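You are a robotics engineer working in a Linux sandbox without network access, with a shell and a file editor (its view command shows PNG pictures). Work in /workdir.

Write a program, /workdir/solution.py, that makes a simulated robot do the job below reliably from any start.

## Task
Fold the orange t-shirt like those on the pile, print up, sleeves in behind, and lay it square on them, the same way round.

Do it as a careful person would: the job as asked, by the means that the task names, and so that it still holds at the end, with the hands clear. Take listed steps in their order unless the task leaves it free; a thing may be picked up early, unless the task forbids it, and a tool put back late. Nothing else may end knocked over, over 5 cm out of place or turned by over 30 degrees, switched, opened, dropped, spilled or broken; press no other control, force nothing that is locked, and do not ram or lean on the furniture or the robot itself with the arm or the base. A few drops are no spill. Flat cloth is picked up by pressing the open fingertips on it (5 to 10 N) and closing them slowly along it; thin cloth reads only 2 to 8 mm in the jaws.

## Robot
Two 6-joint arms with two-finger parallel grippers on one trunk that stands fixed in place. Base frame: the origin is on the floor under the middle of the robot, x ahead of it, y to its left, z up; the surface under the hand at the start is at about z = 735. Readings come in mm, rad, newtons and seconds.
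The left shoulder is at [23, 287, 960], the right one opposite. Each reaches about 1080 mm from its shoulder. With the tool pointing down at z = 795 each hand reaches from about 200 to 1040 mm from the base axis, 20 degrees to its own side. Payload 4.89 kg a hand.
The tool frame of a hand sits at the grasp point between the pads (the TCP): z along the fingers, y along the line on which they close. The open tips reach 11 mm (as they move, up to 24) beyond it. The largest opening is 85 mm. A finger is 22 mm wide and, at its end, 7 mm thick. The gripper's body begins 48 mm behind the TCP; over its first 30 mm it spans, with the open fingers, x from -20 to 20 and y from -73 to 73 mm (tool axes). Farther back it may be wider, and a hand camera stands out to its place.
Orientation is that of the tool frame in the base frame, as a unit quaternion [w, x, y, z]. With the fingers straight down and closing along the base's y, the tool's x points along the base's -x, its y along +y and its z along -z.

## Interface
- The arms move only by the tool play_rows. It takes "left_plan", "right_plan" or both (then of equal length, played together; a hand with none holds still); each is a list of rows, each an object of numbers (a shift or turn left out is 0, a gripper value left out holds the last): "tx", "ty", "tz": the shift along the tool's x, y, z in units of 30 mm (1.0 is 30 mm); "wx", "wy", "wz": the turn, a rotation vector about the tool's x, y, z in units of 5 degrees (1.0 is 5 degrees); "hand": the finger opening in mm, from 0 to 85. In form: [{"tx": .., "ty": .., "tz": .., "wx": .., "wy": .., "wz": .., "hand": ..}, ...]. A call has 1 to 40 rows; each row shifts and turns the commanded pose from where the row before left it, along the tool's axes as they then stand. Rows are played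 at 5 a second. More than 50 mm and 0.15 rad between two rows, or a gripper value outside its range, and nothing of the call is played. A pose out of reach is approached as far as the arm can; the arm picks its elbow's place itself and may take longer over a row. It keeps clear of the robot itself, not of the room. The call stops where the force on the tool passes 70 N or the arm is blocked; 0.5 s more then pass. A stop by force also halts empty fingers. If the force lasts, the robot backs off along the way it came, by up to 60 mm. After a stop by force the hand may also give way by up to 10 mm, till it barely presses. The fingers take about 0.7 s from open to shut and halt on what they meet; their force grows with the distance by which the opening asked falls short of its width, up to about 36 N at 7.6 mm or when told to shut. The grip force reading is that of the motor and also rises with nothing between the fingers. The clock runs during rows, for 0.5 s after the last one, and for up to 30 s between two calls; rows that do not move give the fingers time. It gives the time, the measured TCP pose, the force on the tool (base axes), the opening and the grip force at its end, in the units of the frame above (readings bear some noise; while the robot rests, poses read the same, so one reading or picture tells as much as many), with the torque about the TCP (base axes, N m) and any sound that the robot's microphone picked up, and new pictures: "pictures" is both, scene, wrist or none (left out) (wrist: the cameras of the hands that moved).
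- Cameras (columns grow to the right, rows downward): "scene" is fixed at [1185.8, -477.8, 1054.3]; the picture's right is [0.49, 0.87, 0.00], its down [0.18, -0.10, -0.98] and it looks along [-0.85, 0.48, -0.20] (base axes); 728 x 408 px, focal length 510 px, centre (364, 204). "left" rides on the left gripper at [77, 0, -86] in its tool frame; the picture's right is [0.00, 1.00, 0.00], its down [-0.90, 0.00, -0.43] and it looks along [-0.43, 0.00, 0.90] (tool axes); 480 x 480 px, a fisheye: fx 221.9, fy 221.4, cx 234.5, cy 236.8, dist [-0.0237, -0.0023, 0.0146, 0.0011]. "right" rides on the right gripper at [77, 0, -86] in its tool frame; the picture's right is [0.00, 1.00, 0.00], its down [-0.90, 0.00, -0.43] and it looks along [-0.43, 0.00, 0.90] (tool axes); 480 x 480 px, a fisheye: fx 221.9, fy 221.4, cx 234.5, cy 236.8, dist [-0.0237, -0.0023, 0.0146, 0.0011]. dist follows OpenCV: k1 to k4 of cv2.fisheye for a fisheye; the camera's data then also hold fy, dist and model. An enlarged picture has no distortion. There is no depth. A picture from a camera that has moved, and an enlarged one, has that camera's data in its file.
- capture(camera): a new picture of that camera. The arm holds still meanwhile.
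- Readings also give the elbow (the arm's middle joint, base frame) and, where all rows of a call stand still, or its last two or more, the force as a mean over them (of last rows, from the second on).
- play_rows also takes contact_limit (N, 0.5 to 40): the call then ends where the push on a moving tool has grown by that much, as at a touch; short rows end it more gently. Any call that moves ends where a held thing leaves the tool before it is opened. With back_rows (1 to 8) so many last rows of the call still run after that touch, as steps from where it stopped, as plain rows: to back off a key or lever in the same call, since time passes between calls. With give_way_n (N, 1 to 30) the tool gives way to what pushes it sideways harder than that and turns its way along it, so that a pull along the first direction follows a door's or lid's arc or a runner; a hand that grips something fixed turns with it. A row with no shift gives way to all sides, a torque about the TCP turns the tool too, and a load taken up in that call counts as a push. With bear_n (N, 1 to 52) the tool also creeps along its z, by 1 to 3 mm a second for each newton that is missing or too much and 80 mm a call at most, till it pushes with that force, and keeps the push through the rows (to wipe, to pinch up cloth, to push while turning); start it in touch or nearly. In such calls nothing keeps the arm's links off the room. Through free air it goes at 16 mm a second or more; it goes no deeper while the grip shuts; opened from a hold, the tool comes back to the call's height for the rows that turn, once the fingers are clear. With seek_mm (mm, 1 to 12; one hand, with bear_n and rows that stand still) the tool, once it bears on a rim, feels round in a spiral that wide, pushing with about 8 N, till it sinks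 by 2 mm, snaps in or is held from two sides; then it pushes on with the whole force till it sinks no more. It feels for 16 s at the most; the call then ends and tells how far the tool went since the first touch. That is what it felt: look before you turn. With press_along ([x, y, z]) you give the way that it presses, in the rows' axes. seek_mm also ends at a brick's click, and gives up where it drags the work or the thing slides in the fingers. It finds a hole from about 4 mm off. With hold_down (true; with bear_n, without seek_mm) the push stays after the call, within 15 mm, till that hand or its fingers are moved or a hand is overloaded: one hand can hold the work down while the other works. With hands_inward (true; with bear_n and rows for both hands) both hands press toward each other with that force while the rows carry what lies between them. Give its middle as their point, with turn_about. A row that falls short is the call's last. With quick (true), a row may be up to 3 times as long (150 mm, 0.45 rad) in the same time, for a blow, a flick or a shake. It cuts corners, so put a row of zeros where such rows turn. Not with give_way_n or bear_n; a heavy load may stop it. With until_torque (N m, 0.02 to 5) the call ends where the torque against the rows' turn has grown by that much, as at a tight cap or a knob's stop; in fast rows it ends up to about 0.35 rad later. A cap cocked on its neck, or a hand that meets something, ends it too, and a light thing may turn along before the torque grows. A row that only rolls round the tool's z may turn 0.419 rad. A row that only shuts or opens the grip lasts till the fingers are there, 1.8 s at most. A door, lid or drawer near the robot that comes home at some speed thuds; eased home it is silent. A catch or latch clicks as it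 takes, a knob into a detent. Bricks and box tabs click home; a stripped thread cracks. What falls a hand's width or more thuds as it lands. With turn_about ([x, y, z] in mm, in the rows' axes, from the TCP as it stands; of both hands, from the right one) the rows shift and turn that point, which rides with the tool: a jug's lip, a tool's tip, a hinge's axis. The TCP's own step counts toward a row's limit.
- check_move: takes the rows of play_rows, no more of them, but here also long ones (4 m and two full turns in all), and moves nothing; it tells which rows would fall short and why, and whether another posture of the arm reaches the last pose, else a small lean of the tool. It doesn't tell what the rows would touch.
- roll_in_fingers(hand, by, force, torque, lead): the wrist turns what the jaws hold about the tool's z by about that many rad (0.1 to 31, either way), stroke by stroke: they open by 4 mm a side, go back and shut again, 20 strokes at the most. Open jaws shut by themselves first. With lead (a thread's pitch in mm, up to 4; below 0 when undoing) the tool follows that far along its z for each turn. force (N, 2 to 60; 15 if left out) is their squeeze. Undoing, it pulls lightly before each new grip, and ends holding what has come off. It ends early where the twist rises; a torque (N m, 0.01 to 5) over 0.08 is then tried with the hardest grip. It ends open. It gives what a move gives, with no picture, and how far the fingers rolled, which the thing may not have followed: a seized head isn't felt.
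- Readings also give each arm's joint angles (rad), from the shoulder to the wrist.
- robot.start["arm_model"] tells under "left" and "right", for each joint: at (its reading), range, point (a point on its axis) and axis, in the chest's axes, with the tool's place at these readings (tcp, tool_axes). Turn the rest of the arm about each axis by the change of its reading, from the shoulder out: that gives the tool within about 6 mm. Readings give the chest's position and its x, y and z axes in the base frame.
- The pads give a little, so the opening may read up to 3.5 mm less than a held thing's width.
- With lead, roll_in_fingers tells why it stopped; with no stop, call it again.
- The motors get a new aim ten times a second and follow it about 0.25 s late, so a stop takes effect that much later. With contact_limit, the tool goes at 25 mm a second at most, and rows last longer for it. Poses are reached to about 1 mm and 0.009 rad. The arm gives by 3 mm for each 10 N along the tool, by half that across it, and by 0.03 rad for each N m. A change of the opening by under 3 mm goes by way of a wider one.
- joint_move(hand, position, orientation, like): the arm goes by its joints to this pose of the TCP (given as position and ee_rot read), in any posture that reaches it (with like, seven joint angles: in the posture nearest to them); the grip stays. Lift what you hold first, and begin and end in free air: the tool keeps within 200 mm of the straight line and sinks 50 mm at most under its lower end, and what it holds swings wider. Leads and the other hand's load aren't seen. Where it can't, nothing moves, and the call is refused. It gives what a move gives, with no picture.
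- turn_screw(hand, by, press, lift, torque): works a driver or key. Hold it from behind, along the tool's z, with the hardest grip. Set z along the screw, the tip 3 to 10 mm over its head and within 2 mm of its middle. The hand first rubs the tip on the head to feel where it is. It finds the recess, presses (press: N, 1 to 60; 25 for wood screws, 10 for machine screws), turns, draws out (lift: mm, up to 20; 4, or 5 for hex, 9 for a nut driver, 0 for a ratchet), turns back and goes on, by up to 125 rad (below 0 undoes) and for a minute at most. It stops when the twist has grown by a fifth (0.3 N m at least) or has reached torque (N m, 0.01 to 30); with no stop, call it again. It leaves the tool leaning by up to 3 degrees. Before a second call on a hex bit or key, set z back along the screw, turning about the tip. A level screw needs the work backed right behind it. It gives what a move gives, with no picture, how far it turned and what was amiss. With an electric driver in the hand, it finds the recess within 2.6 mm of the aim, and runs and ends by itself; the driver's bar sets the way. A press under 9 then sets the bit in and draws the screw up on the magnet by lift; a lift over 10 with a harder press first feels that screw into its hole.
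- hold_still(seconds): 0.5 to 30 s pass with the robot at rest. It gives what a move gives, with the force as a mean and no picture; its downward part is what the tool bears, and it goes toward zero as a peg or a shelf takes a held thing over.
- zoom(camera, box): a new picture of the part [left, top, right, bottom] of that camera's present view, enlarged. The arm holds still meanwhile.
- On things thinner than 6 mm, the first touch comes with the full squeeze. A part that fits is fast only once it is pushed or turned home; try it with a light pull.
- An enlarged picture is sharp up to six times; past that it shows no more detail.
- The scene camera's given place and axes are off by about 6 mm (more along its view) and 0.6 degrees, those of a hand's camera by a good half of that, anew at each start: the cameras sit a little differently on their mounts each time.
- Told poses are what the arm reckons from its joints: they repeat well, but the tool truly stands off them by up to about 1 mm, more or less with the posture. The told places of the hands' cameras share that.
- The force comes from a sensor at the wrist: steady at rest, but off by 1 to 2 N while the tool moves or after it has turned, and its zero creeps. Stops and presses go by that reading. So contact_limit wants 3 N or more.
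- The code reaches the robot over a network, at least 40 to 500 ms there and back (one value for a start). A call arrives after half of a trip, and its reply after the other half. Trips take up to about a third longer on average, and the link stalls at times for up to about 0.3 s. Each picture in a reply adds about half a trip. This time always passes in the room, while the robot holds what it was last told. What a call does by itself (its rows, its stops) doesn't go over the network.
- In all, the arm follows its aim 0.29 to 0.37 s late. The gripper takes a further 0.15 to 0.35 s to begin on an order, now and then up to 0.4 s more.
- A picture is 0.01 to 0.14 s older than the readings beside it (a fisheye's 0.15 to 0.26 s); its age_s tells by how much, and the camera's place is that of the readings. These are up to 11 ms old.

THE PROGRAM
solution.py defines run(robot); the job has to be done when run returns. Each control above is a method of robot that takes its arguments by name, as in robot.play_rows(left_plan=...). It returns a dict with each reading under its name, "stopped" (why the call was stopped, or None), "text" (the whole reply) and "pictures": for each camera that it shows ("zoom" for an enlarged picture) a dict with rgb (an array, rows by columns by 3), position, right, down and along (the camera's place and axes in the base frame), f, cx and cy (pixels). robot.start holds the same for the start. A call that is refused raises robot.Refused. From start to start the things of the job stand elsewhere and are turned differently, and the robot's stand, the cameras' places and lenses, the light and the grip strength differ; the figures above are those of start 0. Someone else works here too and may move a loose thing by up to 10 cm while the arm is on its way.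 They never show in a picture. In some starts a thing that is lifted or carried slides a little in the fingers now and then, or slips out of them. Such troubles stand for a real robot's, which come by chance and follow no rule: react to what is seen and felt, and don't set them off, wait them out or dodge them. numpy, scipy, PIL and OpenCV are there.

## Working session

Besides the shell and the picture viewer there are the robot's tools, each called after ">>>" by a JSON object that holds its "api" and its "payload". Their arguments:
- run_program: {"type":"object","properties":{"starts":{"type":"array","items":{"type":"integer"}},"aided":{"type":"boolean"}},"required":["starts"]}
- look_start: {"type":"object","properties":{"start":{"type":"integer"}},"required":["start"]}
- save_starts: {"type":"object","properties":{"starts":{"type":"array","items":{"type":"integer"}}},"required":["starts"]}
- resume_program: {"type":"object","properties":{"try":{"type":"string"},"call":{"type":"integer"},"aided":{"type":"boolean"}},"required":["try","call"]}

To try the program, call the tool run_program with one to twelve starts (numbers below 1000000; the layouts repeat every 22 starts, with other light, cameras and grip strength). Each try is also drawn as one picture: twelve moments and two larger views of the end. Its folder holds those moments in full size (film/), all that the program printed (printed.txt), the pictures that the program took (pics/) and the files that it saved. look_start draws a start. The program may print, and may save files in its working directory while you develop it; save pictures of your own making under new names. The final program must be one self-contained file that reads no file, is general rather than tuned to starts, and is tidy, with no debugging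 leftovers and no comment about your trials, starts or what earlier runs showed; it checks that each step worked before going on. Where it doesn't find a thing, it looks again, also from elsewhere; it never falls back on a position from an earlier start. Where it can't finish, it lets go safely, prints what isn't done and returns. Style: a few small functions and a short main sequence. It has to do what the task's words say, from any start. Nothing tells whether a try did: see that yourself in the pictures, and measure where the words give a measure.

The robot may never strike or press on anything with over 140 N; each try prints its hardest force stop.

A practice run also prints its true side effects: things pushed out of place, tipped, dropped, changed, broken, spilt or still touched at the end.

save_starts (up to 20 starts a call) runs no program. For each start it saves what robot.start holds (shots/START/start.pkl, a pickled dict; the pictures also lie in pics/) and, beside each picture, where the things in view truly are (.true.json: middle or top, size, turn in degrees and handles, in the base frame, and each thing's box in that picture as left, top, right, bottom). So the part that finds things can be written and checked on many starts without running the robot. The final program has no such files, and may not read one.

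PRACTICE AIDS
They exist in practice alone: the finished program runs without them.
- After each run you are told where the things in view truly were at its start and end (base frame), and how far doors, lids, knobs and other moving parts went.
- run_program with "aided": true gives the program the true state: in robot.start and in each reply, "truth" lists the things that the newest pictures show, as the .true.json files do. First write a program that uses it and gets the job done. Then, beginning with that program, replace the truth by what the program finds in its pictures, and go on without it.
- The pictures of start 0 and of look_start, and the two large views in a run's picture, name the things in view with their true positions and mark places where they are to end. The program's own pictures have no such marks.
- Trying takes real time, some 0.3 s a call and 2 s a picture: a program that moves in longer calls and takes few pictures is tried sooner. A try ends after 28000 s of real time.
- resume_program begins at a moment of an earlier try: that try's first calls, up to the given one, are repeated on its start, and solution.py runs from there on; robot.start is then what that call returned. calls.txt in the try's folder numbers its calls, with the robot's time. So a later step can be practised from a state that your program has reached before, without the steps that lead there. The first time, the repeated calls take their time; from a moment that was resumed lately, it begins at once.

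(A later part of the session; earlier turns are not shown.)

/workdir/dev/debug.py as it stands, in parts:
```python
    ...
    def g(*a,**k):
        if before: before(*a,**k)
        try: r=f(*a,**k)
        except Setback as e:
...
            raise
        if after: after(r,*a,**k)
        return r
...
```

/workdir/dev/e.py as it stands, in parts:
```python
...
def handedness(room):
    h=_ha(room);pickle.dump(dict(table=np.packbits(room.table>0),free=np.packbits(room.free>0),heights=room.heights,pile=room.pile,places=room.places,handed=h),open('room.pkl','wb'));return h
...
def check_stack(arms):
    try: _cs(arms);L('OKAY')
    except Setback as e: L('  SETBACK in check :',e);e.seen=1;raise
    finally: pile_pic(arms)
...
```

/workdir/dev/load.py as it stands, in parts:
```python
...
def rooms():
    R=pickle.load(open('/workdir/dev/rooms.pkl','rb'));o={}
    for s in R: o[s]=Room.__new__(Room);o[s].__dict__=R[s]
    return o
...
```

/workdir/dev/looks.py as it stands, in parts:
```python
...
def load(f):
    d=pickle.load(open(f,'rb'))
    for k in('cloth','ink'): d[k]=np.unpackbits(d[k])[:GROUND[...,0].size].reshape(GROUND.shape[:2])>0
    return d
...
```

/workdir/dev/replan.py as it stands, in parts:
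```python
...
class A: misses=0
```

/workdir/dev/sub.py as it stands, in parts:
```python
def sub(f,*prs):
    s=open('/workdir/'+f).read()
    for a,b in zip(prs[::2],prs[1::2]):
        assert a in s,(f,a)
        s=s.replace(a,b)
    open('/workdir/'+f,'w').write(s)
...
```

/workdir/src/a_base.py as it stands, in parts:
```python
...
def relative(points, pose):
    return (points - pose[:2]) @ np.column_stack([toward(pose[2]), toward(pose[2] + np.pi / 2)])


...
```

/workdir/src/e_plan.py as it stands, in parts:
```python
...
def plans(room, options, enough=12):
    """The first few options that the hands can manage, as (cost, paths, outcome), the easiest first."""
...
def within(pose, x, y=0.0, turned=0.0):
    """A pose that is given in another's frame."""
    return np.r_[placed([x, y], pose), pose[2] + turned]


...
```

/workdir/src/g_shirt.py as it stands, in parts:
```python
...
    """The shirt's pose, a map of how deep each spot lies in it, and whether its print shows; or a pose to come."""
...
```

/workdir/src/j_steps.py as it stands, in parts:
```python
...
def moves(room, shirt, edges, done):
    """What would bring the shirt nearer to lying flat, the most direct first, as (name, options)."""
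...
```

```bash
cd /workdir && cat src/g_shirt.py src/h_spread.py src/i_fold.py src/j_steps.py
```

```text
# ---------------------------------------------------------------- the shirt

# Left halves of outlines, from the neck round to the middle of the lower edge; x points to the collar.
FLAT = np.array([[228, 0], [230, 35], [238, 57], [230, 70], [198, 170], [130, 285], [46, 230], [70, 178],
                 [-238, 165], [-238, 0]], float)
STRIP = np.array([*FLAT[:4], [217, 108], [-238, 89], [-238, 0]])
PACK = np.array([*STRIP[:5], [0, 100], [0, 0]]) - [119, 0]
DIAGONAL = 570.0


def outline(left_half, right_half=None):
    return trace(np.concatenate([left_half, (left_half if right_half is None else right_half)[::-1] * [1, -1]]))


def sleeveless(line):
    return line[abs(line[:, 1]) < 176]


BODY = sleeveless(outline(FLAT))
LOWER_HALF = BODY[BODY[:, 0] < -30]


class Shirt(namedtuple("Shirt", "pose depth printed picture", defaults=(None, False, None))):
    """The shirt's pose, a map of how deep each spot lies in it, and whether its print shows; or a pose to come."""

    def points(self):
        return GROUND[self.depth > 0]

    def hold(self, x, y, normal, grip=THIN):
        """The hold on the edge that runs near a point of the shirt, with the outward normal in degrees."""
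        spot, steps = within(self.pose, x, y, normal * DEG), np.arange(-110, 51)
        if self.depth is None:
            return within(spot, -grip.bite)
        inside = value_at(self.depth, spot[:2] + np.outer(steps, toward(spot[2]))) > 0
        if not inside.any():
            raise Setback("an edge of the shirt is missing")
        return within(spot, steps[inside].max() - grip.bite)

    def tips(self, spots):
        """Holds at these points of the edge, but none close to an earlier one."""
        points, holds = self.points(), []
        for spot in spots:
            hold = within(np.r_[spot, heading(spot - points[norm(points - spot) < 60].mean(0))], -THIN.bite)
            if all(span([hold, other]) > 45 for other in holds):
                holds.append(hold)
        return holds

    def ends(self, origin):
        """Holds at the outermost points, the farthest from origin first."""
        hull = cv2.convexHull(np.float32(self.points()))[:, 0]
        return self.tips(hull[np.argsort(-norm(hull - origin[:2]))])

    def sleeves(self):
        """Holds at the tips of the sleeves, with 1 for the shirt's own left one and -1 for the right."""
        for side in (1, -1):
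            tip, corner = placed([FLAT[5] * [1, side], FLAT[-2] * [1, -side]], self.pose)
            for end in [end for end in self.ends(corner) if norm(end[:2] - tip) < 150][:1]:
                yield end, -side if self.printed else side

    def likely_sleeves(self):
        """Holds at the corners; first come those that are sharp and have a notch like an armpit beside them."""
        points, rim = self.points(), GROUND[abs(self.depth) < CELL]
        hull = cv2.convexHull(np.float32(rim))
        notch = np.array([cv2.pointPolygonTest(hull, point, True) for point in rim])
        return self.tips(sorted(self.corners(), key=lambda corner: (norm(points - corner) < 100).sum() / 50
                                - notch[norm(rim - corner) < 130].max()))

    def corners(self):
        return cv2.approxPolyDP(cv2.convexHull(np.float32(self.points())), 12, True)[:, 0]

    def misfits(self, line):
        return abs(value_at(self.depth, placed(line, self.pose)))

    def misfit(self, line):
        return np.minimum(self.misfits(line), 30).mean()

    def overhang(self, line):
        """How far the cloth reaches beyond an outline."""
        polygon = np.float32(placed(line, self.pose))
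        return -min(cv2.pointPolygonTest(polygon, corner, True) for corner in self.corners().tolist())

    def fitted(self, line, guesses=()):
        """The shirt with the pose, near its present one or a guess, at which this line follows its edge best."""
        guesses = [self.pose, *self.pose + at(70 * toward(np.arange(6) * np.pi / 3), 0), *guesses]
        return min((self._replace(pose=refine(line, self.depth, pose)) for pose in guesses),
                   key=lambda fit: fit.misfit(line))


def find_hem(shirt):
    """The shirt with its true pose if its lower half lies flat; else None."""
    guesses = [within(between(*pair), -FLAT[-1, 0]) for pair in permutations(shirt.corners(), 2)
               if 240 < norm(pair[0] - pair[1]) < 380]
    fit = shirt.fitted(LOWER_HALF, guesses)
    return fit if fit.misfit(LOWER_HALF) < 7.3 and value_at(fit.depth, placed([-90, 0], fit.pose)) > 135 else None


def find_shoulders(shirt):
    """The shirt with its true pose if its shoulders and one sleeve lie flat; else None."""
    fits = []
    for side in (1, -1):
        line = trace(np.concatenate([FLAT[7::-1], FLAT[:5] * [1, -1]]) * [1, side])
        guesses = [within(np.r_[tip, between(*[tip, other][::side])[2]], *FLAT[5] * [-1, -side])
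                   for tip, other in permutations(shirt.corners(), 2) if norm(tip - other) > 420]
        fit = shirt.fitted(line, guesses)
        fits.append((fit.misfit(line), fit))
    misfit, fit = min(fits, key=first)
    return fit if misfit < 7.5 and value_at(fit.depth, placed([120, 0], fit.pose)) > 85 else None


# ---------------------------------------------------------------- ways to spread the shirt out

# Where one of the two hands takes the shirt to spread it (x, y, normal), and how far it then hangs down.
Edge = namedtuple("Edge", "x y normal drop")
SHOULDERS, HEM = Edge(201, 158, 25, 430), Edge(-238, -146, 180, 465)


def trails(room, ends):
    """Hang the shirt from an end and trail it out where the hands can get at both its tips.

    Each end comes with the side to which it is to go: 1 for the left, -1 for the right.
    """
    tips = np.array([[0, 0, 0], [2 * THIN.bite - DIAGONAL, 0, np.pi]])
    cone = [[50, 20], [-225, 95], [-455, 130], [-535, 80]]
    spots, pairs = list(islice(sites(room, cone, [tips[:, None, :2]], 0), 400)), []
    for side in (1, -1):
        places = ((effort(room, [Option(cost, [way_from(within(site, *tip)) for tip in tips], site)], [0]), site)
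                  for cost, site in spots if side * np.sin(site[2]) > 0.4)
        for cost, site in islice((place for place in places if place[0] < np.inf), 20):
            pairs += [(cost + 2 * rank + 30 * (side != wish), end, site) for rank, (end, wish) in enumerate(ends)]
    for cost, end, site in sorted(pairs, key=first):
        level = (PILE_HEIGHT + 10) * (value_at(room.off_pile, end[:2]) < -20)
        ways = next(laying([end], end, site, np.cos(site[2] - end[2]) < 0, trailing(DIAGONAL - 25, 1.6), 1, level))
        yield Option(cost, ways, within(site, -240))


def stretches(room, left, right):
    """Hang the shirt between two ends that lie far apart, and lay it out with them on these sides."""
    width = span([left, right])
    widen = np.clip(510 / (width + 1), 1, 1.04)
    shape = [[15, widen * width / 2 + 40], [-100, 250], [-235, 190], [-375, 150]]
    jobs = [[[[-60, 240]], [[-350, -80]]], [[[-60, -240]], [[-350, 80]]]]
    for cost, site in sites(room, shape, jobs, -10) if width > 440 else ():
        ahead = np.cos(site[2])
        holds = [left, right] if ahead > 0 else [right, left]
        ways = next(laying(holds, between(*holds), site, False, trailing(360, 1.3), widen))
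        yield Option(cost + 5 * (abs(ahead) < 0.5) + 3 * (ahead * room.handed > 0), ways, within(site, -150))


def spreads(shirt, edges, places, flip):
    """Hang the shirt from one of these edges and lay it flat at one of these places."""
    for (cost, site), (x, y, normal, drop) in product(places, edges):
        holds, flat = ([s.hold(x, side * y, side * normal) for side in (1, -1)] for s in (shirt, Shirt(site)))
        widen = np.clip((span(flat) + 8) / span(holds), 1, 1.09)
        for ways in laying(holds, between(*holds), between(*flat), flip, trailing(drop, 1.3), widen):
            yield Option(cost, ways, site)


def folding_places(room):
    """Poses of the flat shirt at which the hands can make all its folds, with their costs."""
    def costs(shirt):
        yield effort(room, side_folds(shirt, -1))
        yield effort(room, side_folds(shirt, 1))
        yield effort(room, half_folds(room, Shirt(within(shirt.pose, -35))))
        yield effort(room, spreads(shirt, [SHOULDERS], [(0, shirt.pose)], False), [-1, -4])
        yield min(effort(room, spreads(shirt, [SHOULDERS], [(0, shirt.pose)], False), [0]), 3)

    side = np.array([[[90, 228], [90, -8]], [[-155, 141], [-155, 40]]])
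    hem = np.array([[-211, 66], [-20, 66]])
    jobs = [side, side * [1, -1], [[[180, 150]] * 2, [[180, -150]] * 2], [hem, hem * [1, -1]]]
    places = []
    for cost, site in islice(sites(room, [*FLAT[:6], [15, 245], *FLAT[7:]], jobs, -25, 20), 300):
        places.append((cost + total(costs(Shirt(site))), site))
    places = sorted((place for place in places if place[0] < np.inf), key=first)
    if not places:
        raise Setback("there is no room to fold the shirt")
    return places[:60]


def handedness(room):
    """1 if at the best place the shirt's own left shoulder falls to the left hand, else -1."""
    ways = next(spreads(Shirt(room.places[0][1]), [SHOULDERS], room.places, False)).ways
    return 1 if strain(room, HANDS, ways, [-1, -4]) <= strain(room, HANDS[::-1], ways, [-1, -4]) else -1


# ---------------------------------------------------------------- ways to fold the shirt

CREASE = np.array([[219.0, 120.0], [-238.0, 90.0]])


def side_folds(shirt, side):
    """Turn one side of the shirt, with its sleeve, over onto its back."""
    crease = between(*placed(CREASE * [1, side], shirt.pose)[::-side])
    for (x, y), low in product(((108, 266), (85, 252)), (-216, -185, -155, -125)):
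        ways = [folding(shirt.hold(x, y * side, 105 * side), crease, 26, 0.85, 1.4),
                folding(shirt.hold(low, 168 * side, 90 * side), crease, 18, 0.65, 0.9)]
        yield Option((108 - x) / 10 + (low + 216) / 20, ways, shirt.pose)


def half_folds(room, shirt):
    """Turn the hem up behind the collar."""
    holds = [shirt.hold(-238, y, 180, THICK) for y in (66, -66)]
    hem = relative(between(*holds)[:2], shirt.pose)[0] - THICK.bite
    crease = within(shirt.pose, (hem + 228) / 2, 0, np.pi)
    for pull in (0, 70, 110, 150, 195, 245):
        pack = within(shirt.pose, 115 - pull)
        cost = pull / 100 + 5 * crowding(value_at(room.open, placed(outline(PACK), pack)).min(), -40, 50)
        yield Option(cost, [folding(hold, crease, 34, 0.6, 1.3, pull) for hold in holds], pack)


def fold_edge(pack):
    return [pack.hold(PACK[-1, 0], y, 180, THICK) for y in (68, -68)]


def carries(room, pack):
    """Hang the pack from its fold as far out over the pile's collars as the hands get, and draw it onto the pile."""
    holds = fold_edge(pack)
    source = np.r_[between(*holds)[:2], pack.pose[2] + np.pi]
    beyond = np.array([[280, 255, 0.2, 1], [280, 218, 0.2, 1], [172, 208, 0.35, 1],
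                       [99, 165, 0.5, 0.8], [51, 105, 0.6, 0.8], [0, 63, 0.7, 0.8]])
    above = np.array([[160, 240, 1.2, 1.1], [160, 222, 1.2, 1.1], [135, 210, 1.1, 1.1],
                      [90, 182, 1.0, 1], [42, 130, 0.9, 1], [0, 63, 0.8, 1]])
    for share in np.linspace(0, 1, 13):
        descent = beyond + share * (above - beyond)
        for ways in laying(holds, source, within(room.pile, -101, 0, np.pi), True, descent):
            yield Option(40 * share**2, ways, room.pile)


def turns(room, pack):
    """Drag the pack round to where it can be taken up for the pile."""
    holds = fold_edge(pack)
    for cost, site in sites(room, PACK, [[[[-92, 68]], [[-92, -68]]]], 10):
        spin = wrap(site[2] - pack.pose[2])
        if abs(spin) > 2.2 or abs(wrap(site[2] - room.pile[2])) < 0.7:
            continue
        site = np.r_[site[:2], pack.pose[2] + spin]
        poses = [*np.linspace(pack.pose, within(site, 50), 6), site]
        if min(value_at(room.open, placed(outline(PACK), pose)).min() for pose in poses[2:]) > 0:
            ways = [way_from(hold, [[*placed(relative(hold[:2], pack.pose), pose), 24, pose[2] + np.pi, 0.5, 1]
                                       for pose in poses]) for hold in holds]
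            if effort(room, [Option(0, ways, site)]) < np.inf:
                for then in plans(room, carries(room, Shirt(site)), 1)[:1]:
                    yield Option(cost + abs(spin) + then[0], ways, site)


# ---------------------------------------------------------------- the steps of the job

PATIENCE = 3600


def persist(step, arms, *arguments):
    """Carry out a step; where something is missed, look again and have another go."""
    for arms.misses in range(4):
        try:
            return step(arms, *arguments)
        except Miss as miss:
            reason = str(miss)
            print("Looking again:", reason)
    raise Setback(reason)


def make_out(shirt):
    """The shirt with its true pose, if that can be told, and the edges by which it can then be spread."""
    hem = find_hem(shirt)
    if hem:
        body = hem.fitted(BODY)
        return (body, [HEM, SHOULDERS]) if np.percentile(body.misfits(BODY), 95) < 30 else (hem, [HEM])
    top = find_shoulders(shirt)
    if top:
        return top._replace(printed=top.printed or shows_neckline(top.picture, within(top.pose, 226), 5)), [SHOULDERS]
    return shirt, []


def ready_to_fold(room, shirt):
    sleeves = value_at(shirt.depth, placed([[110, 188], [110, -188]], shirt.pose))
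    if shirt.printed or np.percentile(shirt.misfits(BODY), 95) > 16.5 or sleeves.min() < 0:
        return False
    folds = side_folds(shirt, 1), side_folds(shirt, -1), half_folds(room, Shirt(within(shirt.pose, -15)))
    return all(plans(room, options, 1) for options in folds)


def moves(room, shirt, edges, done):
    """What would bring the shirt nearer to lying flat, the most direct first, as (name, options)."""
    if edges:
        sleeves = [(sleeve, side * room.handed) for sleeve, side in shirt.sleeves()]
        if done[-3:] != ["spread"] * 3:
            yield "spread", spreads(shirt, edges, room.places, shirt.printed)
        for sleeve, side in sleeves if HEM in edges and done[-2:] != ["stretch"] * 2 else ():
            yield "stretch", stretches(room, *[sleeve, shirt.ends(sleeve)[0]][::side])
        yield "trail", trails(room, sleeves[::(-1)**done.count("trail")])
    if shirt and done[-1:] == ["trail"]:
        near = shirt.ends(within(shirt.pose, -2000))[0]
        ends = shirt.ends(near)
        yield "stretch", stretches(room, *sorted([near, ends[0]], key=lambda end: -end[1]))
        yield "trail", trails(room, [(end, room.handed) for end in ends])
    elif shirt and done:
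        ends = shirt.likely_sleeves()
        ends.insert(0, ends.pop(done.count("stretch") // 3 % 2))
        yield "trail", trails(room, [(end, room.handed) for end in ends])
    if shirt:
        yield "trail", trails(room, [(end, -1) for end in shirt.ends(shirt.points().mean(0))])
    on_pile = np.roll([[70, 65, 1], [-80, 0, np.pi], [0, 0, 0], [70, -65, -1]], -len(done), 0)
    yield "lift", trails(room, [(within(room.pile, *hold), 1) for hold in on_pile])


def unfold(arms, pose, done):
    """Make the next move toward a flat shirt; tell the shirt's pose and the move's name, or None if it is flat."""
    room, shirt, edges = arms.room, look_at_shirt(arms, pose, 500, 5), []
    if not room.places:
        room.places = folding_places(room)
        room.handed = handedness(room)
    if shirt and done[-1:] != ["trail"]:
        shirt, edges = make_out(shirt)
    if done and edges and ready_to_fold(room, shirt):
        return shirt.pose, None
    for name, options in moves(room, shirt, edges, done):
        choices = plans(room, options)
        if choices:
            return perform(arms, shirt, choices), name
    raise Setback("the hands can't get at the shirt")


def lay_flat(arms, pose):
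    """Get the shirt lying flat and print down where the hands can fold it."""
    done = []
    while arms.state["time"] < PATIENCE:
        pose, name = persist(unfold, arms, pose, done)
        if not name:
            return pose
        done.append(name)
    raise Setback("the shirt won't lie flat")


def recognise(arms, pose, line, thickness, tolerance, overhang=np.inf):
    """The shirt, which the step before should have left with this outline."""
    shirt = look_at_shirt(arms, pose, 460, thickness)
    shirt = shirt and shirt.fitted(line)
    if not shirt or np.percentile(shirt.misfits(line), 90) > tolerance or shirt.overhang(line) > overhang:
        raise Setback("the shirt doesn't lie as it should")
    return shirt


def fold_side(arms, pose, line, side):
    shirt = recognise(arms, pose, line, 6, 20)
    return perform(arms, shirt, plans(arms.room, side_folds(shirt, side)))


def fold_in_half(arms, pose):
    shirt = recognise(arms, pose, outline(STRIP), 10, 18, 24)
    return perform(arms, shirt, plans(arms.room, half_folds(arms.room, shirt)), THICK)


def deliver(arms, pose, may_turn):
    """Carry the pack to the pile, or else turn it so that it can be carried; tell where it then lies."""
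    room = arms.room
    look_at_pile(arms, room.pile[:2])
    pack = recognise(arms, pose, outline(PACK), 15, 18, 24)
    choices = plans(room, carries(room, pack))
    cost = choices[0][0] if choices else np.inf
    if may_turn and cost > 15:
        choices = [plan for plan in plans(room, turns(room, pack)) if plan[0] < cost - 10] or choices
    return perform(arms, pack, choices, THICK, 150)


def fold_and_stack(arms, pose):
    pose = lay_flat(arms, pose)
    pose = persist(fold_side, arms, pose, BODY, 1)
    pose = persist(fold_side, arms, pose, sleeveless(outline(STRIP, FLAT)), -1)
    pose = persist(fold_in_half, arms, pose)
    for may_turn in (True, True, False):
        pose = persist(deliver, arms, pose, may_turn)
        if pose is arms.room.pile:
            return check_stack(arms)


def do_job(arms):
    pose = persist(survey, arms)
    for _ in range(20):
        try:
            return fold_and_stack(arms, pose)
        except Setback as setback:
            if arms.state["time"] > PATIENCE:
                raise
            print("Starting over:", setback)
            pose = arms.room.places[0][1] if arms.room.places else pose
    raise Setback("too many tries went wrong")


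def run(robot):
    arms = Arms(robot)
    try:
        do_job(arms)
        print("The shirt lies folded on the pile.")
    except (Setback, robot.Refused) as reason:
        print("Not done: the shirt is not folded neatly on the pile;", reason)
        let_go(arms, HANDS)
```

```bash
cd /workdir && for f in mk.sh e.py x.py debug.py replan.py load.py brief.py fin.py looks.py par.sh sub.py held.py; do echo "### $f"; cat dev/$f; done; echo; for f in /tmp/h3.py /tmp/f5.py /tmp/h2.py; do echo "### $f"; cat $f; done; ls runs | tail -30
```

```text
### mk.sh
cd /workdir; cat src/*.py dev/x.py dev/e.py dev/debug.py > solution.py; python3 -m pyflakes solution.py 2>/dev/null | grep -v redefinition | head; date
### e.py
def rel(room):
    t=_S['truth']
    if not t: return None
    f=lambda p:_r([*relative(np.array(p[:2]),room.pile),p[2]-TABLE])
    return 'h',*map(f,t['own_corners'][:2]),'s',*map(f,t['own_corners'][2:]),'n',f(t['neck']),'box',*map(f,t.get('corners',[])),'top',t['top_z']-TABLE
_ha=handedness
def handedness(room):
    h=_ha(room);pickle.dump(dict(table=np.packbits(room.table>0),free=np.packbits(room.free>0),heights=room.heights,pile=room.pile,places=room.places,handed=h),open('room.pkl','wb'));return h
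_cs=check_stack
def check_stack(arms):
    try: _cs(arms);L('OKAY')
    except Setback as e: L('  SETBACK in check :',e);e.seen=1;raise
    finally: pile_pic(arms)
_un=unfold
def unfold(arms,pose,done):
    r=_un(arms,pose,done);L('  =',r[1]);return r
_mo=make_out
def make_out(s):
    r=_mo(s);L('  edges',[e.normal for e in r[1]],r[0].printed,_f3(r[0].pose),round(np.percentile(r[0].misfits(BODY),95)));return r
_lp=look_at_pile
def look_at_pile(arms,spot):
    try: _lp(arms,spot)
    finally: _S['pilepic']=_S['pic'];pickle.dump(_S['pic'],open('pilepic.pkl','wb'))
_lead=lead
def lead(arms,paths,speed):
    way=next(iter(paths.values())).way;n=len(way)
    if speed>200 or way[-1,2]<50: return _lead(arms,paths,speed)
    L('   reach x',_r(relative(way[-5,:2],arms.room.pile)))
    for a,b in ((0,n-4),(n-5,n-2),(n-3,n)):
        ok=_lead(arms,{h:p._replace(tcps=p.tcps[a:b],axes=p.axes[a:b]) for h,p in paths.items()},speed)
        r=arms.robot.capture(camera='scene');_S['truth']=next((t for t in r.get('truth') or [] if t['name']=='orange t-shirt'),None)
        cv2.imwrite(f"carry{int(arms.state['time']):04d}.png",r['pictures']['scene']['rgb'][...,::-1]);L('   carry',*(rel(arms.room) or [])[:8])
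    return ok
LIMIT=2700
### x.py
def pile_pic(arms):
    room=arms.room;n=int(arms.state['time'])
    pic=_S['pic'];P=placed(np.moveaxis(np.mgrid[200:-200:-1,200:-200:-1],0,-1),room.pile)
    im=np.uint8(np.moveaxis(colours_at(pic,at(P,TABLE+55)),0,-1))[...,::-1].copy();cv2.rectangle(im,(93,78),(307,322),(255,255,0));cv2.imwrite(f'top{n:04d}.png',im);L('FINAL',*(rel(room) or []))
    pickle.dump(dict(pic=pic,before=_S['pilepic'],pile=room.pile,truth=_S['truth']),open(f'final{n:04d}.pkl','wb'))
    side_view(arms,room.pile[:2],f'{n:04d}')
### debug.py

# ---- dev hooks
import sys, pickle, time, traceback
PICS=globals().get('PICS');VERBOSE=globals().get('VERBOSE');_T0=time.time();_S={'n':0,'truth':None}
def L(*a):
    with open('log.txt','a') as f: print(*a,file=f)
def _r(x): return np.round(np.asarray(x,float)).astype(int).tolist()
def _wrapf(name,after=None,before=None):
    f=globals()[name]
    def g(*a,**k):
        if before: before(*a,**k)
        try: r=f(*a,**k)
        except Setback as e:
            if not getattr(e,'seen',0): L('  SETBACK in',name,':',e,[a[0].state[h+'_width'] for h in HANDS] if isinstance(a[0],Arms) else '');e.seen=1
            raise
        if after: after(r,*a,**k)
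        return r
    globals()[name]=g
_play=Arms.play
def _p(self,rows,**o):
    if PICS and any(self.holds(h) or 30<self.state[h+'_width']<40 and self.pose(h)[0][2]>765 for h in rows): o['pictures']=PICS
    ok=_play(self,rows,**o);s=self.state
    if not ok and 'contact_limit' not in o: L('  ! play',s['stopped'],[l for l in s['text'].split('\n') if 'reach' in l],[(_r(s[h+'_position']),s[h+'_joint angles'],s[h+'_width']) for h in rows])
    for l in s['text'].split('\n'):
        if 'sound' in l: L('  ! ',l)
    if VERBOSE: L('     .',round(s['time'],1),len(next(iter(rows.values()))),o,[(round((self.pose(h)[0]+24*self.pose(h)[1][:,2])[2]-TABLE),_r(s[h+'_ft_force']),s[h+'_width']) for h in rows],(s['stopped'] or '')[:60])
    return ok
Arms.play=_p
_move=Arms.move
def _m(self,paths,**k):
    ok=_move(self,paths,**k)
    for h,(t,a) in paths.items():
        if ok and norm(self.pose(h)[0]-t[-1])>7: L('   off',h,self.state['time'],_r(self.pose(h)[0]-t[-1]))
    return ok
Arms.move=_m
def _pic(self,hand):
    r=self.robot.capture(camera=hand);_S['pic']=r['pictures'][hand]
    _S['truth']=next((t for t in r.get('truth') or [] if t['name']=='orange t-shirt'),None)
    return _S['pic']
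Arms.picture=_pic
def _f3(s): return _r([s[0],s[1],wrap(s[2])/DEG])
def _look(r,arms,*a,**k):
    r=r or Shirt(arms.room.pile,-arms.room.off_pile)
    _S['n']+=1;t=_S['truth'];n=f"{int(arms.state['time']):04d}"
    ink=cloth_in(_S['pic'],8)[1]&(r.depth>0)
    _S['look']=(f'look{n}.pkl',dict(pic=_S['pic'],cloth=np.packbits(r.depth>0),ink=np.packbits(ink),truth=t,pile=arms.room.pile,pose=r.pose));_save()
    L(f"look{n} real={time.time()-_T0:.0f} area={(r.depth>0).sum()*CELL**2/1e3:.0f} ink={ink.sum()}",t and (t['lies_open'],t['top_z']))
    if time.time()-_T0>globals().get('LIMIT',3000): raise RuntimeError('time')
def _save(**k): _S['look'][1].update(k);pickle.dump(_S['look'][1],open(_S['look'][0],'wb'))
_wrapf('look_at_shirt',_look)
_fit=Shirt.fitted
def _fitted(self,line,*g):
    r=_fit(self,line,*g);m=r.misfits(line)
    if r.misfit(line)>7.5 and sys._getframe(1).f_code.co_name!='recognise': return r
    L('   fit',_f3(r.pose),'mean/90/95/max',_r([r.misfit(line),*np.percentile(m,[90,95,100])]),_r(r.misfits(outline(FLAT)).max()) if line is BODY else '');_save(line=placed(line,r.pose));return r
Shirt.fitted=_fitted
def _perf(arms,shirt,ch,*a,**k):
    import sys
    if not ch: return
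    _save(ways={h:p.way for h,p in ch[0][1].items()})
    L(f"  {sys._getframe(2).f_code.co_name} t={arms.state['time']:.0f} cpu={time.process_time():.0f} cost={ch[0][0]:.1f} to {_f3(ch[0][2])}",*[f"{h[0]}{_r(p.way[0,:2])} tilt {_r(np.arccos(-p.axes[[0,-1],2,2].clip(-1,1))/DEG)}" for h,p in ch[0][1].items()])
_wrapf('drift',lambda r,*a:norm(r)>7 and L('   drift',r))
_wrapf('pinch',lambda r,arms,paths,*a:L('   pinched',[arms.state[h+'_width'] for h in paths]))
_wrapf('perform',None,_perf)
for _n in ('recognise','lay_flat','fold_and_stack'): _wrapf(_n)
_wrapf('look_at_pile',lambda r,arms,*a:L('pile',_f3(arms.room.pile)))
def side_view(arms,spot,name):
    hand=min(HANDS,key=lambda h:abs(norm(homeward(h,spot))-850));home=unit(homeward(hand,spot));back,height=260,200
    x,z=unit(at(height*home,-back)),unit(at(-back*home,-height));axes=np.column_stack([x,np.cross(z,x),z])@turn([0,.25,0])
    arms.travel({hand:joints_for(hand,at(spot+back*home,TABLE+height)-axes@CAMERA,axes)})
    cv2.imwrite(f'side_{name}.png',arms.robot.zoom(camera=hand,box=[115,100,355,270])['pictures']['zoom']['rgb'][...,::-1])
_run=run
def run(robot):
    try: _run(robot)
    except Exception: L(traceback.format_exc())
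    L(f'end real={time.time()-_T0:.0f}')
### replan.py
# replan.py RUNDIR LOOK DONE : what would unfold do on a saved look
__name__='x';exec(open('/workdir/dev/looks.py').read())
def room_of(D):
    d=pickle.load(open(D+'/room.pkl','rb'));r=Room.__new__(Room)
    r.table,r.free=(depth_in(np.unpackbits(d[k])[:GROUND[...,0].size].reshape(GROUND.shape[:2])>0) for k in('table','free'))
    r.heights=d['heights'];r.set_pile(d['pile']);r.places=d['places'];r.handed=d.get('handed') or handedness(r);return r
def shirt_of(f): d=load(f);return Shirt(d['pose'],depth_in(d['cloth']),d['ink'].sum()*CELL**2>400,d['pic'])
class A: misses=0
### load.py
import pickle,glob,time,sys
for _f in sorted(glob.glob('/workdir/src/*.py')): exec(compile(open(_f).read(),_f,'exec'))
exec(open('/workdir/dev/truths.py').read())
def views(s): return pickle.load(open(glob.glob(f'/workdir/runs/02[12]_start{s}/views.pkl')[0],'rb'))
def true_pile(s):
    T=np.array(PILES[s%22],float);T[2]=(T[2]+90)*DEG;return T
def grid(ims,n,out='/workdir/v/a.png'):
    ims=list(ims)+[ims[0]*0]*(-len(ims)%n);cv2.imwrite(out,np.vstack([np.hstack(ims[i:i+n]) for i in range(0,len(ims),n)]))
def rooms():
    R=pickle.load(open('/workdir/dev/rooms.pkl','rb'));o={}
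    for s in R: o[s]=Room.__new__(Room);o[s].__dict__=R[s]
    return o
def why(room,hand,way):
    print(hand,[int(np.isfinite(postures(room,hand,s,i==0)[1]).sum()) for i,s in enumerate(way)],path_for(room,hand,way) is not None)
def explain(room,gen,n=1):
    for o in islice(gen,n):
        for w in o.ways:
            print('    way',w[0,:2].round(),'->',w[-2,:2].round(),'open',value_at(room.open, w[0, :2] + np.outer([-5, 40], toward(w[0, 3]))).min().round())
            for h in HANDS: print('      ',end='');why(room,h,w)
        print('   =',o.cost,[round(p[0],1) for p in plans(room,[o])])
f3=lambda s:np.r_[s[:2],wrap(s[2])/DEG].round().astype(int).tolist()
P3=lambda x,y,a:np.array([x,y,a*DEG])
### brief.py
import sys,glob,re
run=sys.argv[1]
for D in sorted(glob.glob(f'/workdir/runs/{run}_start*'),key=lambda d:int(d.split('start')[1])):
    s=D.split('start')[1]
    if sys.argv[2:] and s not in sys.argv[2:]: continue
    o=[];c=''
    for l in open(D+'/log.txt'):
        if l.startswith('look'): t=l[4:8].lstrip('0')
        elif 'cost=' in l:
            c=re.search(r'cost=(\d+)',l)[1]+'>'+re.search(r'to \[.*?, .*?, (.*?)\]',l)[1];n=l.split()[0]
            if n!='unfold': o.append(f'{t}:{n.replace("fold_","")}({c})')
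        elif l.startswith('  ='): o.append(f'{t}:{l.split()[1][:3]}'+(f'({c})' if 'spr' in l else ''))
        elif 'SETBACK' in l: o.append('!'+l.split(':')[1].strip()[:32])
        elif l.startswith('  !'): o.append('!play')
        elif 'Error' in l and not l.startswith(' '): o.append(l.strip()[:60])
        elif l.startswith(('end','OKAY','VAR')): o.append(l.strip())
    print(f'{s}(L{int(s)%22})',*o)
### fin.py
exec(open('/workdir/dev/replan.py').read())
def neck(picture, collar, height):
    arcs = np.multiply.outer([51, 56, 61], toward(np.linspace(125, 235, 21) * DEG)).reshape(-1, 2)
    M=np.mgrid[-30:31:2, -30:31:2].reshape(2, -1).T;points = placed(M[:, None] + arcs, collar)
    inner, seam, outer = np.split(np.log(colours_at(picture, at(points, TABLE + height)).sum(0) + 1), 3, axis=1)
    s=np.percentile(np.minimum(inner, outer) - seam, 30, axis=1);return round(1000*s.max()),M[s.argmax()].tolist()
def marks(pic,pile,h):
    c,i=cloth_in(pic,h);c=largest(c&(norm(GROUND-pile[:2])<300));return relative(GROUND[c],pile),relative(GROUND[i&c],pile),c,i
for f in sorted(glob.glob('/workdir/runs/%s/final*.pkl'%sys.argv[1])):
    d=pickle.load(open(f,'rb'));pile=d['pile']
    C0,I0,c0,i0=marks(d['before'],pile,38);C,I,c,i=marks(d['pic'],pile,70);C=marks(d['pic'],pile,50)[0]
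    soft=ndimage.gaussian_filter(np.float32(i),1.2);A=np.arange(-30,31)
    sc=np.array([[value_at(soft,placed(placed(I0-I0.mean(0),np.r_[I.mean(0)+s,a*DEG]),pile)).mean() for s in np.mgrid[-6:7:2,-6:7:3].reshape(2,-1).T] for a in A]).max(1)
    r=lambda x:np.round(x).astype(int).tolist()
    print(f[23:-4],'pile',len(I0),r(I0.mean(0)),r([*C0.min(0),*C0.max(0)]),neck(d['before'],within(pile,112),38),'| pack',len(I),r(I.mean(0)),'rot',A[sc.argmax()],round(sc.max(),2),r([*C.min(0),*C.max(0)]),neck(d['pic'],within(pile,112),62))
### looks.py
exec(open('/workdir/dev/load.py').read())
def rdirs(run): return sorted(glob.glob(f'/workdir/runs/{run}_start*'),key=lambda d:int(d.split('start')[1]))
def load(f):
    d=pickle.load(open(f,'rb'))
    for k in('cloth','ink'): d[k]=np.unpackbits(d[k])[:GROUND[...,0].size].reshape(GROUND.shape[:2])>0
    return d
def tile(f,size=260,span=700,z=8,draw=None):
    d=load(f);c=np.array(cv2.minEnclosingCircle(np.float32(GROUND[d['cloth']]))[0]);k=span/size
    P=c-k*(np.moveaxis(np.mgrid[:size,:size],0,-1)-size/2)
    im=np.uint8(np.moveaxis(colours_at(d['pic'],at(P,TABLE+z)),0,-1))[...,::-1].copy()
    px=lambda p:tuple(int(v) for v in ((c-np.asarray(p)[:2])/k+size/2)[::-1])
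    if d['truth']:
        for t,p in zip('hhssn',d['truth']['own_corners']+[d['truth']['neck']]): cv2.putText(im,t,tuple(np.add(px(p),[-4,4]).tolist()),0,.45,(255,255,0))
    if 'line' in d:
        for p in d['line']: cv2.circle(im,px(p),0,(255,255,255))
    for w in d.get('ways',{}).values(): cv2.line(im,px(w[0]),px(w[0,:2]+27*toward(w[0,3])),(255,0,0),2)
    if draw: draw(im,px,d)
    cv2.putText(im,f.split('start')[1].replace('/look',' ')[:-4],(2,12),0,.45,(0,255,255));return im
if __name__=='__main__':
    run,sl,cols,size=sys.argv[1:5];sl=slice(*[int(x) if x else None for x in sl.split(':')]);span=int(sys.argv[5]) if len(sys.argv)>5 else 700
    grid([tile(f,int(size),span) for D in rdirs(run) if len(sys.argv)<7 or D.split('start')[1] in sys.argv[6:] for f in sorted(glob.glob(D+'/look*.pkl'))[sl]],int(cols))
### par.sh
export OMP_NUM_THREADS=1 OPENBLAS_NUM_THREADS=1; python3 $1 $(seq 0 10) > /tmp/o1 2>&1 & python3 $1 $(seq 11 21) >/tmp/o2 2>&1; wait; cat /tmp/o1 /tmp/o2
### sub.py
def sub(f,*prs):
    s=open('/workdir/'+f).read()
    for a,b in zip(prs[::2],prs[1::2]):
        assert a in s,(f,a)
        s=s.replace(a,b)
    open('/workdir/'+f,'w').write(s)
def cut(f,a,b,new=''):
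    f='/workdir/'+f;s=open(f).read();i=s.index(a);j=s.index(b,i) if b else len(s);open(f,'w').write(s[:i]+new+s[j:])
### held.py
__name__='x';exec(open('/workdir/dev/looks.py').read())
for run in sys.argv[1:]:
  for D in rdirs(run):
    o=[]
    for f in sorted(glob.glob(D+'/look*.pkl')):
        d=load(f)
        if not d['truth'] or 'ways' not in d: continue
        P=np.array(d['truth']['own_corners']+[d['truth']['neck']])[:,:2];s=''
        for h,w in sorted(d['ways'].items()):
            k=norm(P-w[0,:2]-20*toward(w[0,3]));s+='+'.join(n for n,x in zip(['h0','h1','S2','S3','n'],k) if x<60) or '?'
            s+=('<' if w[-1,1]>w[-4,1] else '>') if len(d['ways'])==1 else '|'
        o.append(s.rstrip('|'))
    print(D[14:],*o)

### /tmp/h3.py
exec(open('/workdir/dev/replan.py').read())
for f,done in [('134/look0127','tts'),('146/look0135','tts'),('148/look0131','tts'),('134/look0195','ttsts'),('146/look0213','tts'),('148/look0231','tts'),('143/look0170','ttsp'),('146/look0042',''),('146/look0071','t'),('146/look0101','tt'),('138/look0255','ttsppp'),('138/look0212','ttspp'),('138/look0172','ttsp')]:
    D='/workdir/runs/043_start'+f.split('/')[0];r=room_of(D);sh=shirt_of(f'/workdir/runs/043_start{f}.pkl');T=load(f'/workdir/runs/043_start{f}.pkl')['truth']
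    done=[dict(t='trail',s='stretch',p='spread')[c] for c in done];t=time.time();edges=[]
    if done[-1:]!=['trail']: sh,edges=make_out(sh)
    print(f,[e.normal for e in edges],sh.printed,edges and ready_to_fold(r,sh),end=' ')
    for name,options in moves(r,sh,edges,done):
        c=plans(r,options);print(name,end=' ')
        if c:
            P=np.array(T['own_corners']+[T['neck']])[:,:2]
            print(round(c[0][0]),f3(c[0][2]),[(h[0],['h0','h1','S2','S3','n'][norm(P-p.way[0,:2]).argmin()],round(norm(P-p.way[0,:2]).min())) for h,p in c[0][1].items()],end=' ');break
    print(f'{time.time()-t:.0f}s')
### /tmp/f5.py
exec(open('/workdir/dev/load.py').read());R=rooms()
for s in map(int,sys.argv[1:]):
    r=R[s];t=time.time();P=r.places=folding_places(r);pickle.dump(P,open(f'/tmp/P{s}.pkl','wb'))
    best={}
    for c,p in P: best.setdefault(int(round(wrap(p[2])/DEG/45))*45,[]).append(c)
    sh=Shirt(P[0][1]);o=[]
    for e in (SHOULDERS,HEM):
        for flip in (False,True):
            c=plans(r,spreads(sh,[e],P,flip),4);o.append(f'{c[0][0]:.0f}' if c else '-')
    c=None
    print(s,len(P),round(P[0][0]),f3(P[0][1]),{k:(round(v[0]),len(v)) for k,v in sorted(best.items())},o,'side',c and (round(c[0][0]),f3(c[0][2])),f'{time.time()-t:.0f}s',flush=True)
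### /tmp/h2.py
exec(open('/workdir/dev/load.py').read());R=rooms()
def desc(r,c):
    p=c[0][1];x=relative(p['left'].way[-5,:2],r.pile)
    return f'{c[0][0]:.0f} x={x[0]:.0f}'+('' if x[1]>0 else 'X')
for s in map(int,sys.argv[1:]):
    r=R[s];P=r.places=pickle.load(open(f'/tmp/P{s}.pkl','rb'));seen=[];o=[]
    for c,p in P:
        if all(abs(wrap(p[2]-a))>1 for a in seen) and len(seen)<3:
            seen.append(p[2]);c=plans(r,half_folds(r,Shirt(p)),3);t=time.time()
            if not c: o.append('nohalf;');continue
            pk=Shirt(c[0][2]);o.append(str(f3(pk.pose)[2])+':')
            c=plans(r,carries(r,pk),4)
            if not c or c[0][0]>15:
                c=plans(r,turns(r,pk));o.append(f'turn {c[0][0]:.0f}>{f3(c[0][2])[2]}' if c else 'NOTURN')
                c=c and plans(r,carries(r,Shirt(c[0][2])),4)
            o.append((desc(r,c) if c else '-')+f' {time.time()-t:.0f}s;')
    print(s,*o,flush=True)
040_start5
040_start7
040_start8
040_start9
041_start5
042_start0
043_start133
043_start134
043_start136
043_start137
043_start138
043_start140
043_start143
043_start144
043_start146
043_start148
043_start152
043_start153
044_start154
044_start155
044_start157
044_start158
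044_start159
044_start161
044_start162
044_start163
044_start166
044_start167
044_start174
044_start175
```

```bash
cd /workdir && python3 - <<'E'
exec(open('dev/sub.py').read())
sub('dev/replan.py',"r.heights=d['heights'];","r.heights=d['heights'];r.pile=None;")
sub('src/h_spread.py',"Shirt(within(shirt.pose, -35))","Shirt(within(shirt.pose, -20))")
sub('src/j_steps.py',"Shirt(within(shirt.pose, -15))","Shirt(within(shirt.pose, -10))")
E
export OMP_NUM_THREADS=1 OPENBLAS_NUM_THREADS=1
(python3 /tmp/h3.py > /tmp/o3 2>&1 &) ; python3 dev/fin.py '044_start*'; sleep 100; cat /tmp/o3
```

```text
155/final0393 pile 657 [-48, 2] [-112, -100, 113, 102] (51, [-14, 8]) | pack 668 [-16, 5] rot 2 0.67 [-134, -98, 122, 105] (58, [12, 12])
155/final0435 pile 657 [-48, 2] [-112, -100, 113, 102] (51, [-14, 8]) | pack 636 [-35, 12] rot 6 0.63 [-130, -97, 123, 103] (-9, [-8, 2])
157/final0304 pile 667 [-46, 4] [-112, -100, 113, 102] (58, [-12, 10]) | pack 211 [-40, -19] rot 18 0.2 [-133, -98, 131, 116] (-12, [-26, -18])
157/final0348 pile 667 [-46, 4] [-112, -100, 113, 102] (58, [-12, 10]) | pack 205 [-64, -18] rot 14 0.22 [-140, -98, 110, 125] (-13, [10, 12])
158/final0319 pile 383 [-45, 7] [-114, -103, 119, 108] (59, [-12, 12]) | pack 709 [-43, 10] rot 3 0.78 [-154, -99, 114, 104] (28, [-14, 20])
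158/final0356 pile 383 [-45, 7] [-114, -103, 119, 108] (59, [-12, 12]) | pack 606 [-72, -13] rot -30 0.55 [-157, -131, 137, 126] (-8, [-18, -22])
162/final0355 pile 521 [-45, 2] [-112, -101, 113, 101] (55, [-12, 8]) | pack 147 [-48, 34] rot 14 0.17 [-129, -128, 140, 98] (-12, [28, -14])
162/final0390 pile 521 [-45, 2] [-112, -101, 113, 101] (55, [-12, 8]) | pack 170 [-63, 34] rot -3 0.2 [-132, -126, 139, 108] (-8, [20, -22])
167/final0332 pile 633 [-45, 4] [-113, -101, 113, 104] (42, [-12, 10]) | pack 571 [-20, 1] rot 3 0.62 [-129, -98, 139, 121] (56, [6, 18])
167/final0369 pile 633 [-45, 4] [-113, -101, 113, 104] (42, [-12, 10]) | pack 569 [-42, -3] rot -4 0.61 [-140, -115, 126, 102] (44, [-8, -6])
174/final0347 pile 543 [-46, 4] [-114, -102, 116, 105] (62, [-12, 10]) | pack 748 [-28, -5] rot -6 0.78 [-137, -101, 122, 105] (56, [0, -14])
174/final0395 pile 543 [-46, 4] [-114, -102, 116, 105] (62, [-12, 10]) | pack 817 [-46, 19] rot 18 0.77 [-150, -98, 122, 147] (-22, [-16, -30])
175/final0420 pile 539 [-45, 5] [-113, -101, 113, 103] (52, [-14, 8]) | pack 579 [-29, -18] rot -14 0.63 [-130, -103, 144, 101] (-10, [6, -16])
175/final0455 pile 539 [-45, 5] [-113, -101, 113, 103] (52, [-14, 8]) | pack 345 [-46, -44] rot 18 0.28 [-148, -120, 135, 101] (-8, [-28, 16])
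134/look0127 [] True [] trail 1 [900, -105, 102] [('r', 'S2', 29)] 3s
146/look0135 [25] False False spread trail 2 [840, -25, 102] [('r', 'S2', 13)] 10s
148/look0131 [180] False False spread stretch 8 [847, 56, -18] [('l', 'S3', 17), ('r', 'h1', 22)] 3s
134/look0195 [] False [] trail 5 [900, -105, 102] [('r', 'h1', 19)] 2s
146/look0213 [] False [] trail 1 [840, -25, 102] [('r', 'S2', 33)] 3s
148/look0231 [] False [] trail 1 [885, 151, 84] [('l', 'S2', 23)] 3s
143/look0170 [] False [] trail 1 [870, -110, 90] [('r', 'S2', 25)] 3s
146/look0042 [] False [] trail 0 [835, 49, -96] [('l', 'S3', 11)] 3s
146/look0071 [] False [] stretch trail 1 [865, 91, 84] [('l', 'S2', 24)] 3s
146/look0101 [] False [] stretch 4 [750, 139, 132] [('r', 'S2', 15), ('l', 'h0', 31)] 2s
138/look0255 [180, 25] False False stretch stretch 2 [860, 210, 0] [('l', 'S3', 50), ('r', 'h1', 22)] 5s
138/look0212 [180, 25] False True spread 10 [790, 150, 102] [('l', 'S3', 60), ('r', 'S2', 70)] 5s
138/look0172 [180, 25] False False spread 10 [790, 150, 102] [('l', 'S3', 58), ('r', 'S2', 95)] 3s
```

```bash
cd /workdir && sh dev/par.sh /tmp/f5.py
```

```text
0 60 15 [870, -90, 12] {-90: (17, 2), 0: (15, 53), 45: (15, 5)} ['19', '-', '-', '20'] side None 16s
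1 60 3 [750, -10, 6] {-180: (5, 5), -90: (5, 4), 0: (3, 30), 45: (5, 4), 90: (4, 10), 180: (6, 7)} ['5', '6', '6', '7'] side None 38s
2 16 20 [910, 10, 0] {0: (20, 16)} ['-', '-', '-', '-'] side None 4s
3 21 15 [850, 10, -18] {-45: (16, 1), 0: (15, 20)} ['-', '-', '-', '-'] side None 4s
4 60 1 [550, 70, 156] {-45: (4, 2), 0: (2, 27), 135: (1, 13), 180: (2, 18)} ['2', '2', '2', '3'] side None 37s
5 60 9 [790, -50, 108] {-90: (15, 2), -45: (12, 3), 0: (11, 30), 45: (12, 3), 90: (9, 13), 135: (11, 9)} ['15', '13', '-', '-'] side None 15s
6 52 8 [790, 150, 102] {-90: (13, 4), -45: (17, 2), 0: (13, 23), 90: (8, 23)} ['10', '15', '18', '-'] side None 18s
7 29 15 [870, 110, -12] {0: (15, 27), 90: (21, 2)} ['-', '-', '-', '-'] side None 4s
8 14 11 [750, 310, 96] {90: (11, 14)} ['13', '-', '-', '-'] side None 3s
9 60 6 [710, -10, -72] {-180: (9, 2), -90: (6, 16), -45: (8, 6), 0: (7, 24), 45: (8, 4), 90: (8, 4), 180: (8, 4)} ['8', '9', '10', '13'] side None 25s
10 6 14 [810, 250, 90] {90: (14, 6)} ['17', '-', '-', '-'] side None 1s
11 60 13 [850, -130, 0] {-90: (15, 3), 0: (13, 50), 45: (14, 7)} ['16', '21', '-', '18'] side None 16s
12 60 10 [850, 10, 6] {-45: (13, 5), 0: (10, 42), 45: (14, 7), 90: (17, 6)} ['13', '24', '-', '23'] side None 14s
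13 60 7 [770, -10, 96] {-45: (11, 1), 0: (7, 26), 45: (10, 1), 90: (7, 29), 135: (10, 3)} ['13', '10', '13', '13'] side None 24s
14 50 12 [810, 30, -30] {-45: (12, 12), 0: (13, 31), 90: (18, 4), 135: (12, 3)} ['-', '-', '-', '13'] side None 14s
15 37 12 [790, 90, 18] {-180: (13, 2), -90: (23, 1), 0: (12, 10), 45: (17, 9), 90: (15, 10), 180: (13, 5)} ['15', '16', '-', '16'] side None 14s
16 60 11 [810, 30, -24] {-45: (11, 17), 0: (12, 42), 135: (15, 1)} ['15', '-', '-', '18'] side None 14s
17 60 9 [790, -50, 108] {-135: (13, 1), -45: (11, 8), 0: (9, 28), 45: (11, 3), 90: (9, 9), 135: (9, 11)} ['13', '11', '-', '-'] side None 15s
18 37 16 [810, 30, -42] {-45: (16, 8), 0: (18, 29)} ['-', '-', '-', '-'] side None 5s
19 34 19 [890, -50, 12] {0: (19, 30), 45: (24, 4)} ['-', '-', '-', '-'] side None 6s
20 60 0 [530, 50, 168] {-180: (0, 7), 0: (1, 9), 135: (0, 11), 180: (0, 33)} ['1', '2', '1', '2'] side None 100s
21 44 12 [850, 30, 12] {-180: (16, 6), -90: (23, 2), -45: (18, 3), 0: (12, 20), 45: (16, 7), 90: (19, 3), 180: (17, 3)} ['-', '-', '-', '17'] side None 15s
```

```bash
cd /workdir && cat > /tmp/h4.py <<'E'
exec(open('/workdir/dev/replan.py').read())
for f in sorted(glob.glob('/workdir/runs/044_start*/final*.pkl')):
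    d=pickle.load(open(f,'rb'))
    a=A();a.room=A();a.room.pile=d['pile'];view=lambda *x:d['pic']
    try: check_stack(a);r='OK'
    except Setback as e: r=str(e)
    t=d['truth'];g=lambda p:np.round(relative(np.array(p[:2]),d['pile'])).astype(int).tolist()
    print(f[23:-4],r,t and [g(p) for p in t['corners']],t and g(t['neck']),t and t['top_z'])
print(t)
R=rooms()
for s in (0,5,12,19,20):
    r=R[s];r.places=pickle.load(open(f'/tmp/P{s}.pkl','rb'));r.handed=handedness(r)
    for n,o in moves(r,None,[],[]):
        c=plans(r,o);print(s,n,c and (round(c[0][0]),[(h,relative(p.way[0,:2],r.pile).round(),p.way[0,2]) for h,p in c[0][1].items()]))
E
OMP_NUM_THREADS=1 python3 /tmp/h4.py
```

```text
155/final0393 OK [[-121, 84], [-119, -84], [116, -92], [108, 91]] [121, 9] 815.0
155/final0435 the collar is not in the middle [[-124, 80], [-109, -85], [123, -71], [106, 80]] [115, 22] 833.0
157/final0304 the print is not in the middle [[-120, 32], [-121, -87], [112, -75], [111, 121]] [89, 17] 841.0
157/final0348 the print is not in the middle [[-134, -82], [84, -82], [113, 116], [-120, 47]] [68, 7] 841.0
158/final0319 the shirt sticks out over the pile [[-134, 87], [-126, -82], [105, -76], [92, 92]] [102, 18] 819.0
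158/final0356 the shirt sticks out over the pile [[-147, -32], [12, -135], [145, -28], [117, 127]] [51, -97] 823.0
162/final0355 the print is not in the middle [[-112, 75], [-65, -77], [124, -88], [119, 83]] [114, 9] 828.0
162/final0390 the print is not in the middle [[-115, 66], [-61, -71], [129, -96], [97, 109]] [109, 31] 829.0
167/final0332 OK [[-111, -89], [119, -73], [94, 119], [-127, 83]] [126, 17] 818.0
167/final0369 OK [[-136, -83], [87, -105], [97, 98], [-127, 77]] [115, -12] 820.0
174/final0347 OK [[-115, 88], [-120, -83], [111, -97], [112, 97]] [117, -15] 812.0
174/final0395 the shirt sticks out over the pile [[-138, 42], [-86, -84], [120, -27], [56, 149]] [94, 52] 820.0
175/final0420 the shirt sticks out over the pile [[-91, 85], [-93, -70], [98, -95], [136, 58]] [91, -30] 847.0
175/final0455 the shirt sticks out over the pile [[-140, -24], [26, -131], [147, 19], [-61, 81]] [39, -107] 822.0
{'name': 'orange t-shirt', 'centre': [843.0, -336.0, 796.0], 'corners': [[720.0, -401.0, 805.0], [915.0, -435.0, 778.0], [968.0, -250.0, 768.0], [752.0, -273.0, 790.0]], 'top_z': 822.0, 'own_corners': [[968.0, -250.0, 768.0], [956.0, -330.0, 789.0], [954.0, -353.0, 782.0], [932.0, -295.0, 795.0]], 'lies_open': 0.23, 'neck': [917.0, -408.0, 812.0]}
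0 lift (1, [('right', array([70., 65.]), np.float64(51.0))])
5 lift (1, [('right', array([70., 65.]), np.float64(51.0))])
12 lift (0, [('right', array([70., 65.]), np.float64(51.0))])
19 lift (1, [('right', array([70., 65.]), np.float64(51.0))])
20 lift (0, [('right', array([70., 65.]), np.float64(51.0))])
```

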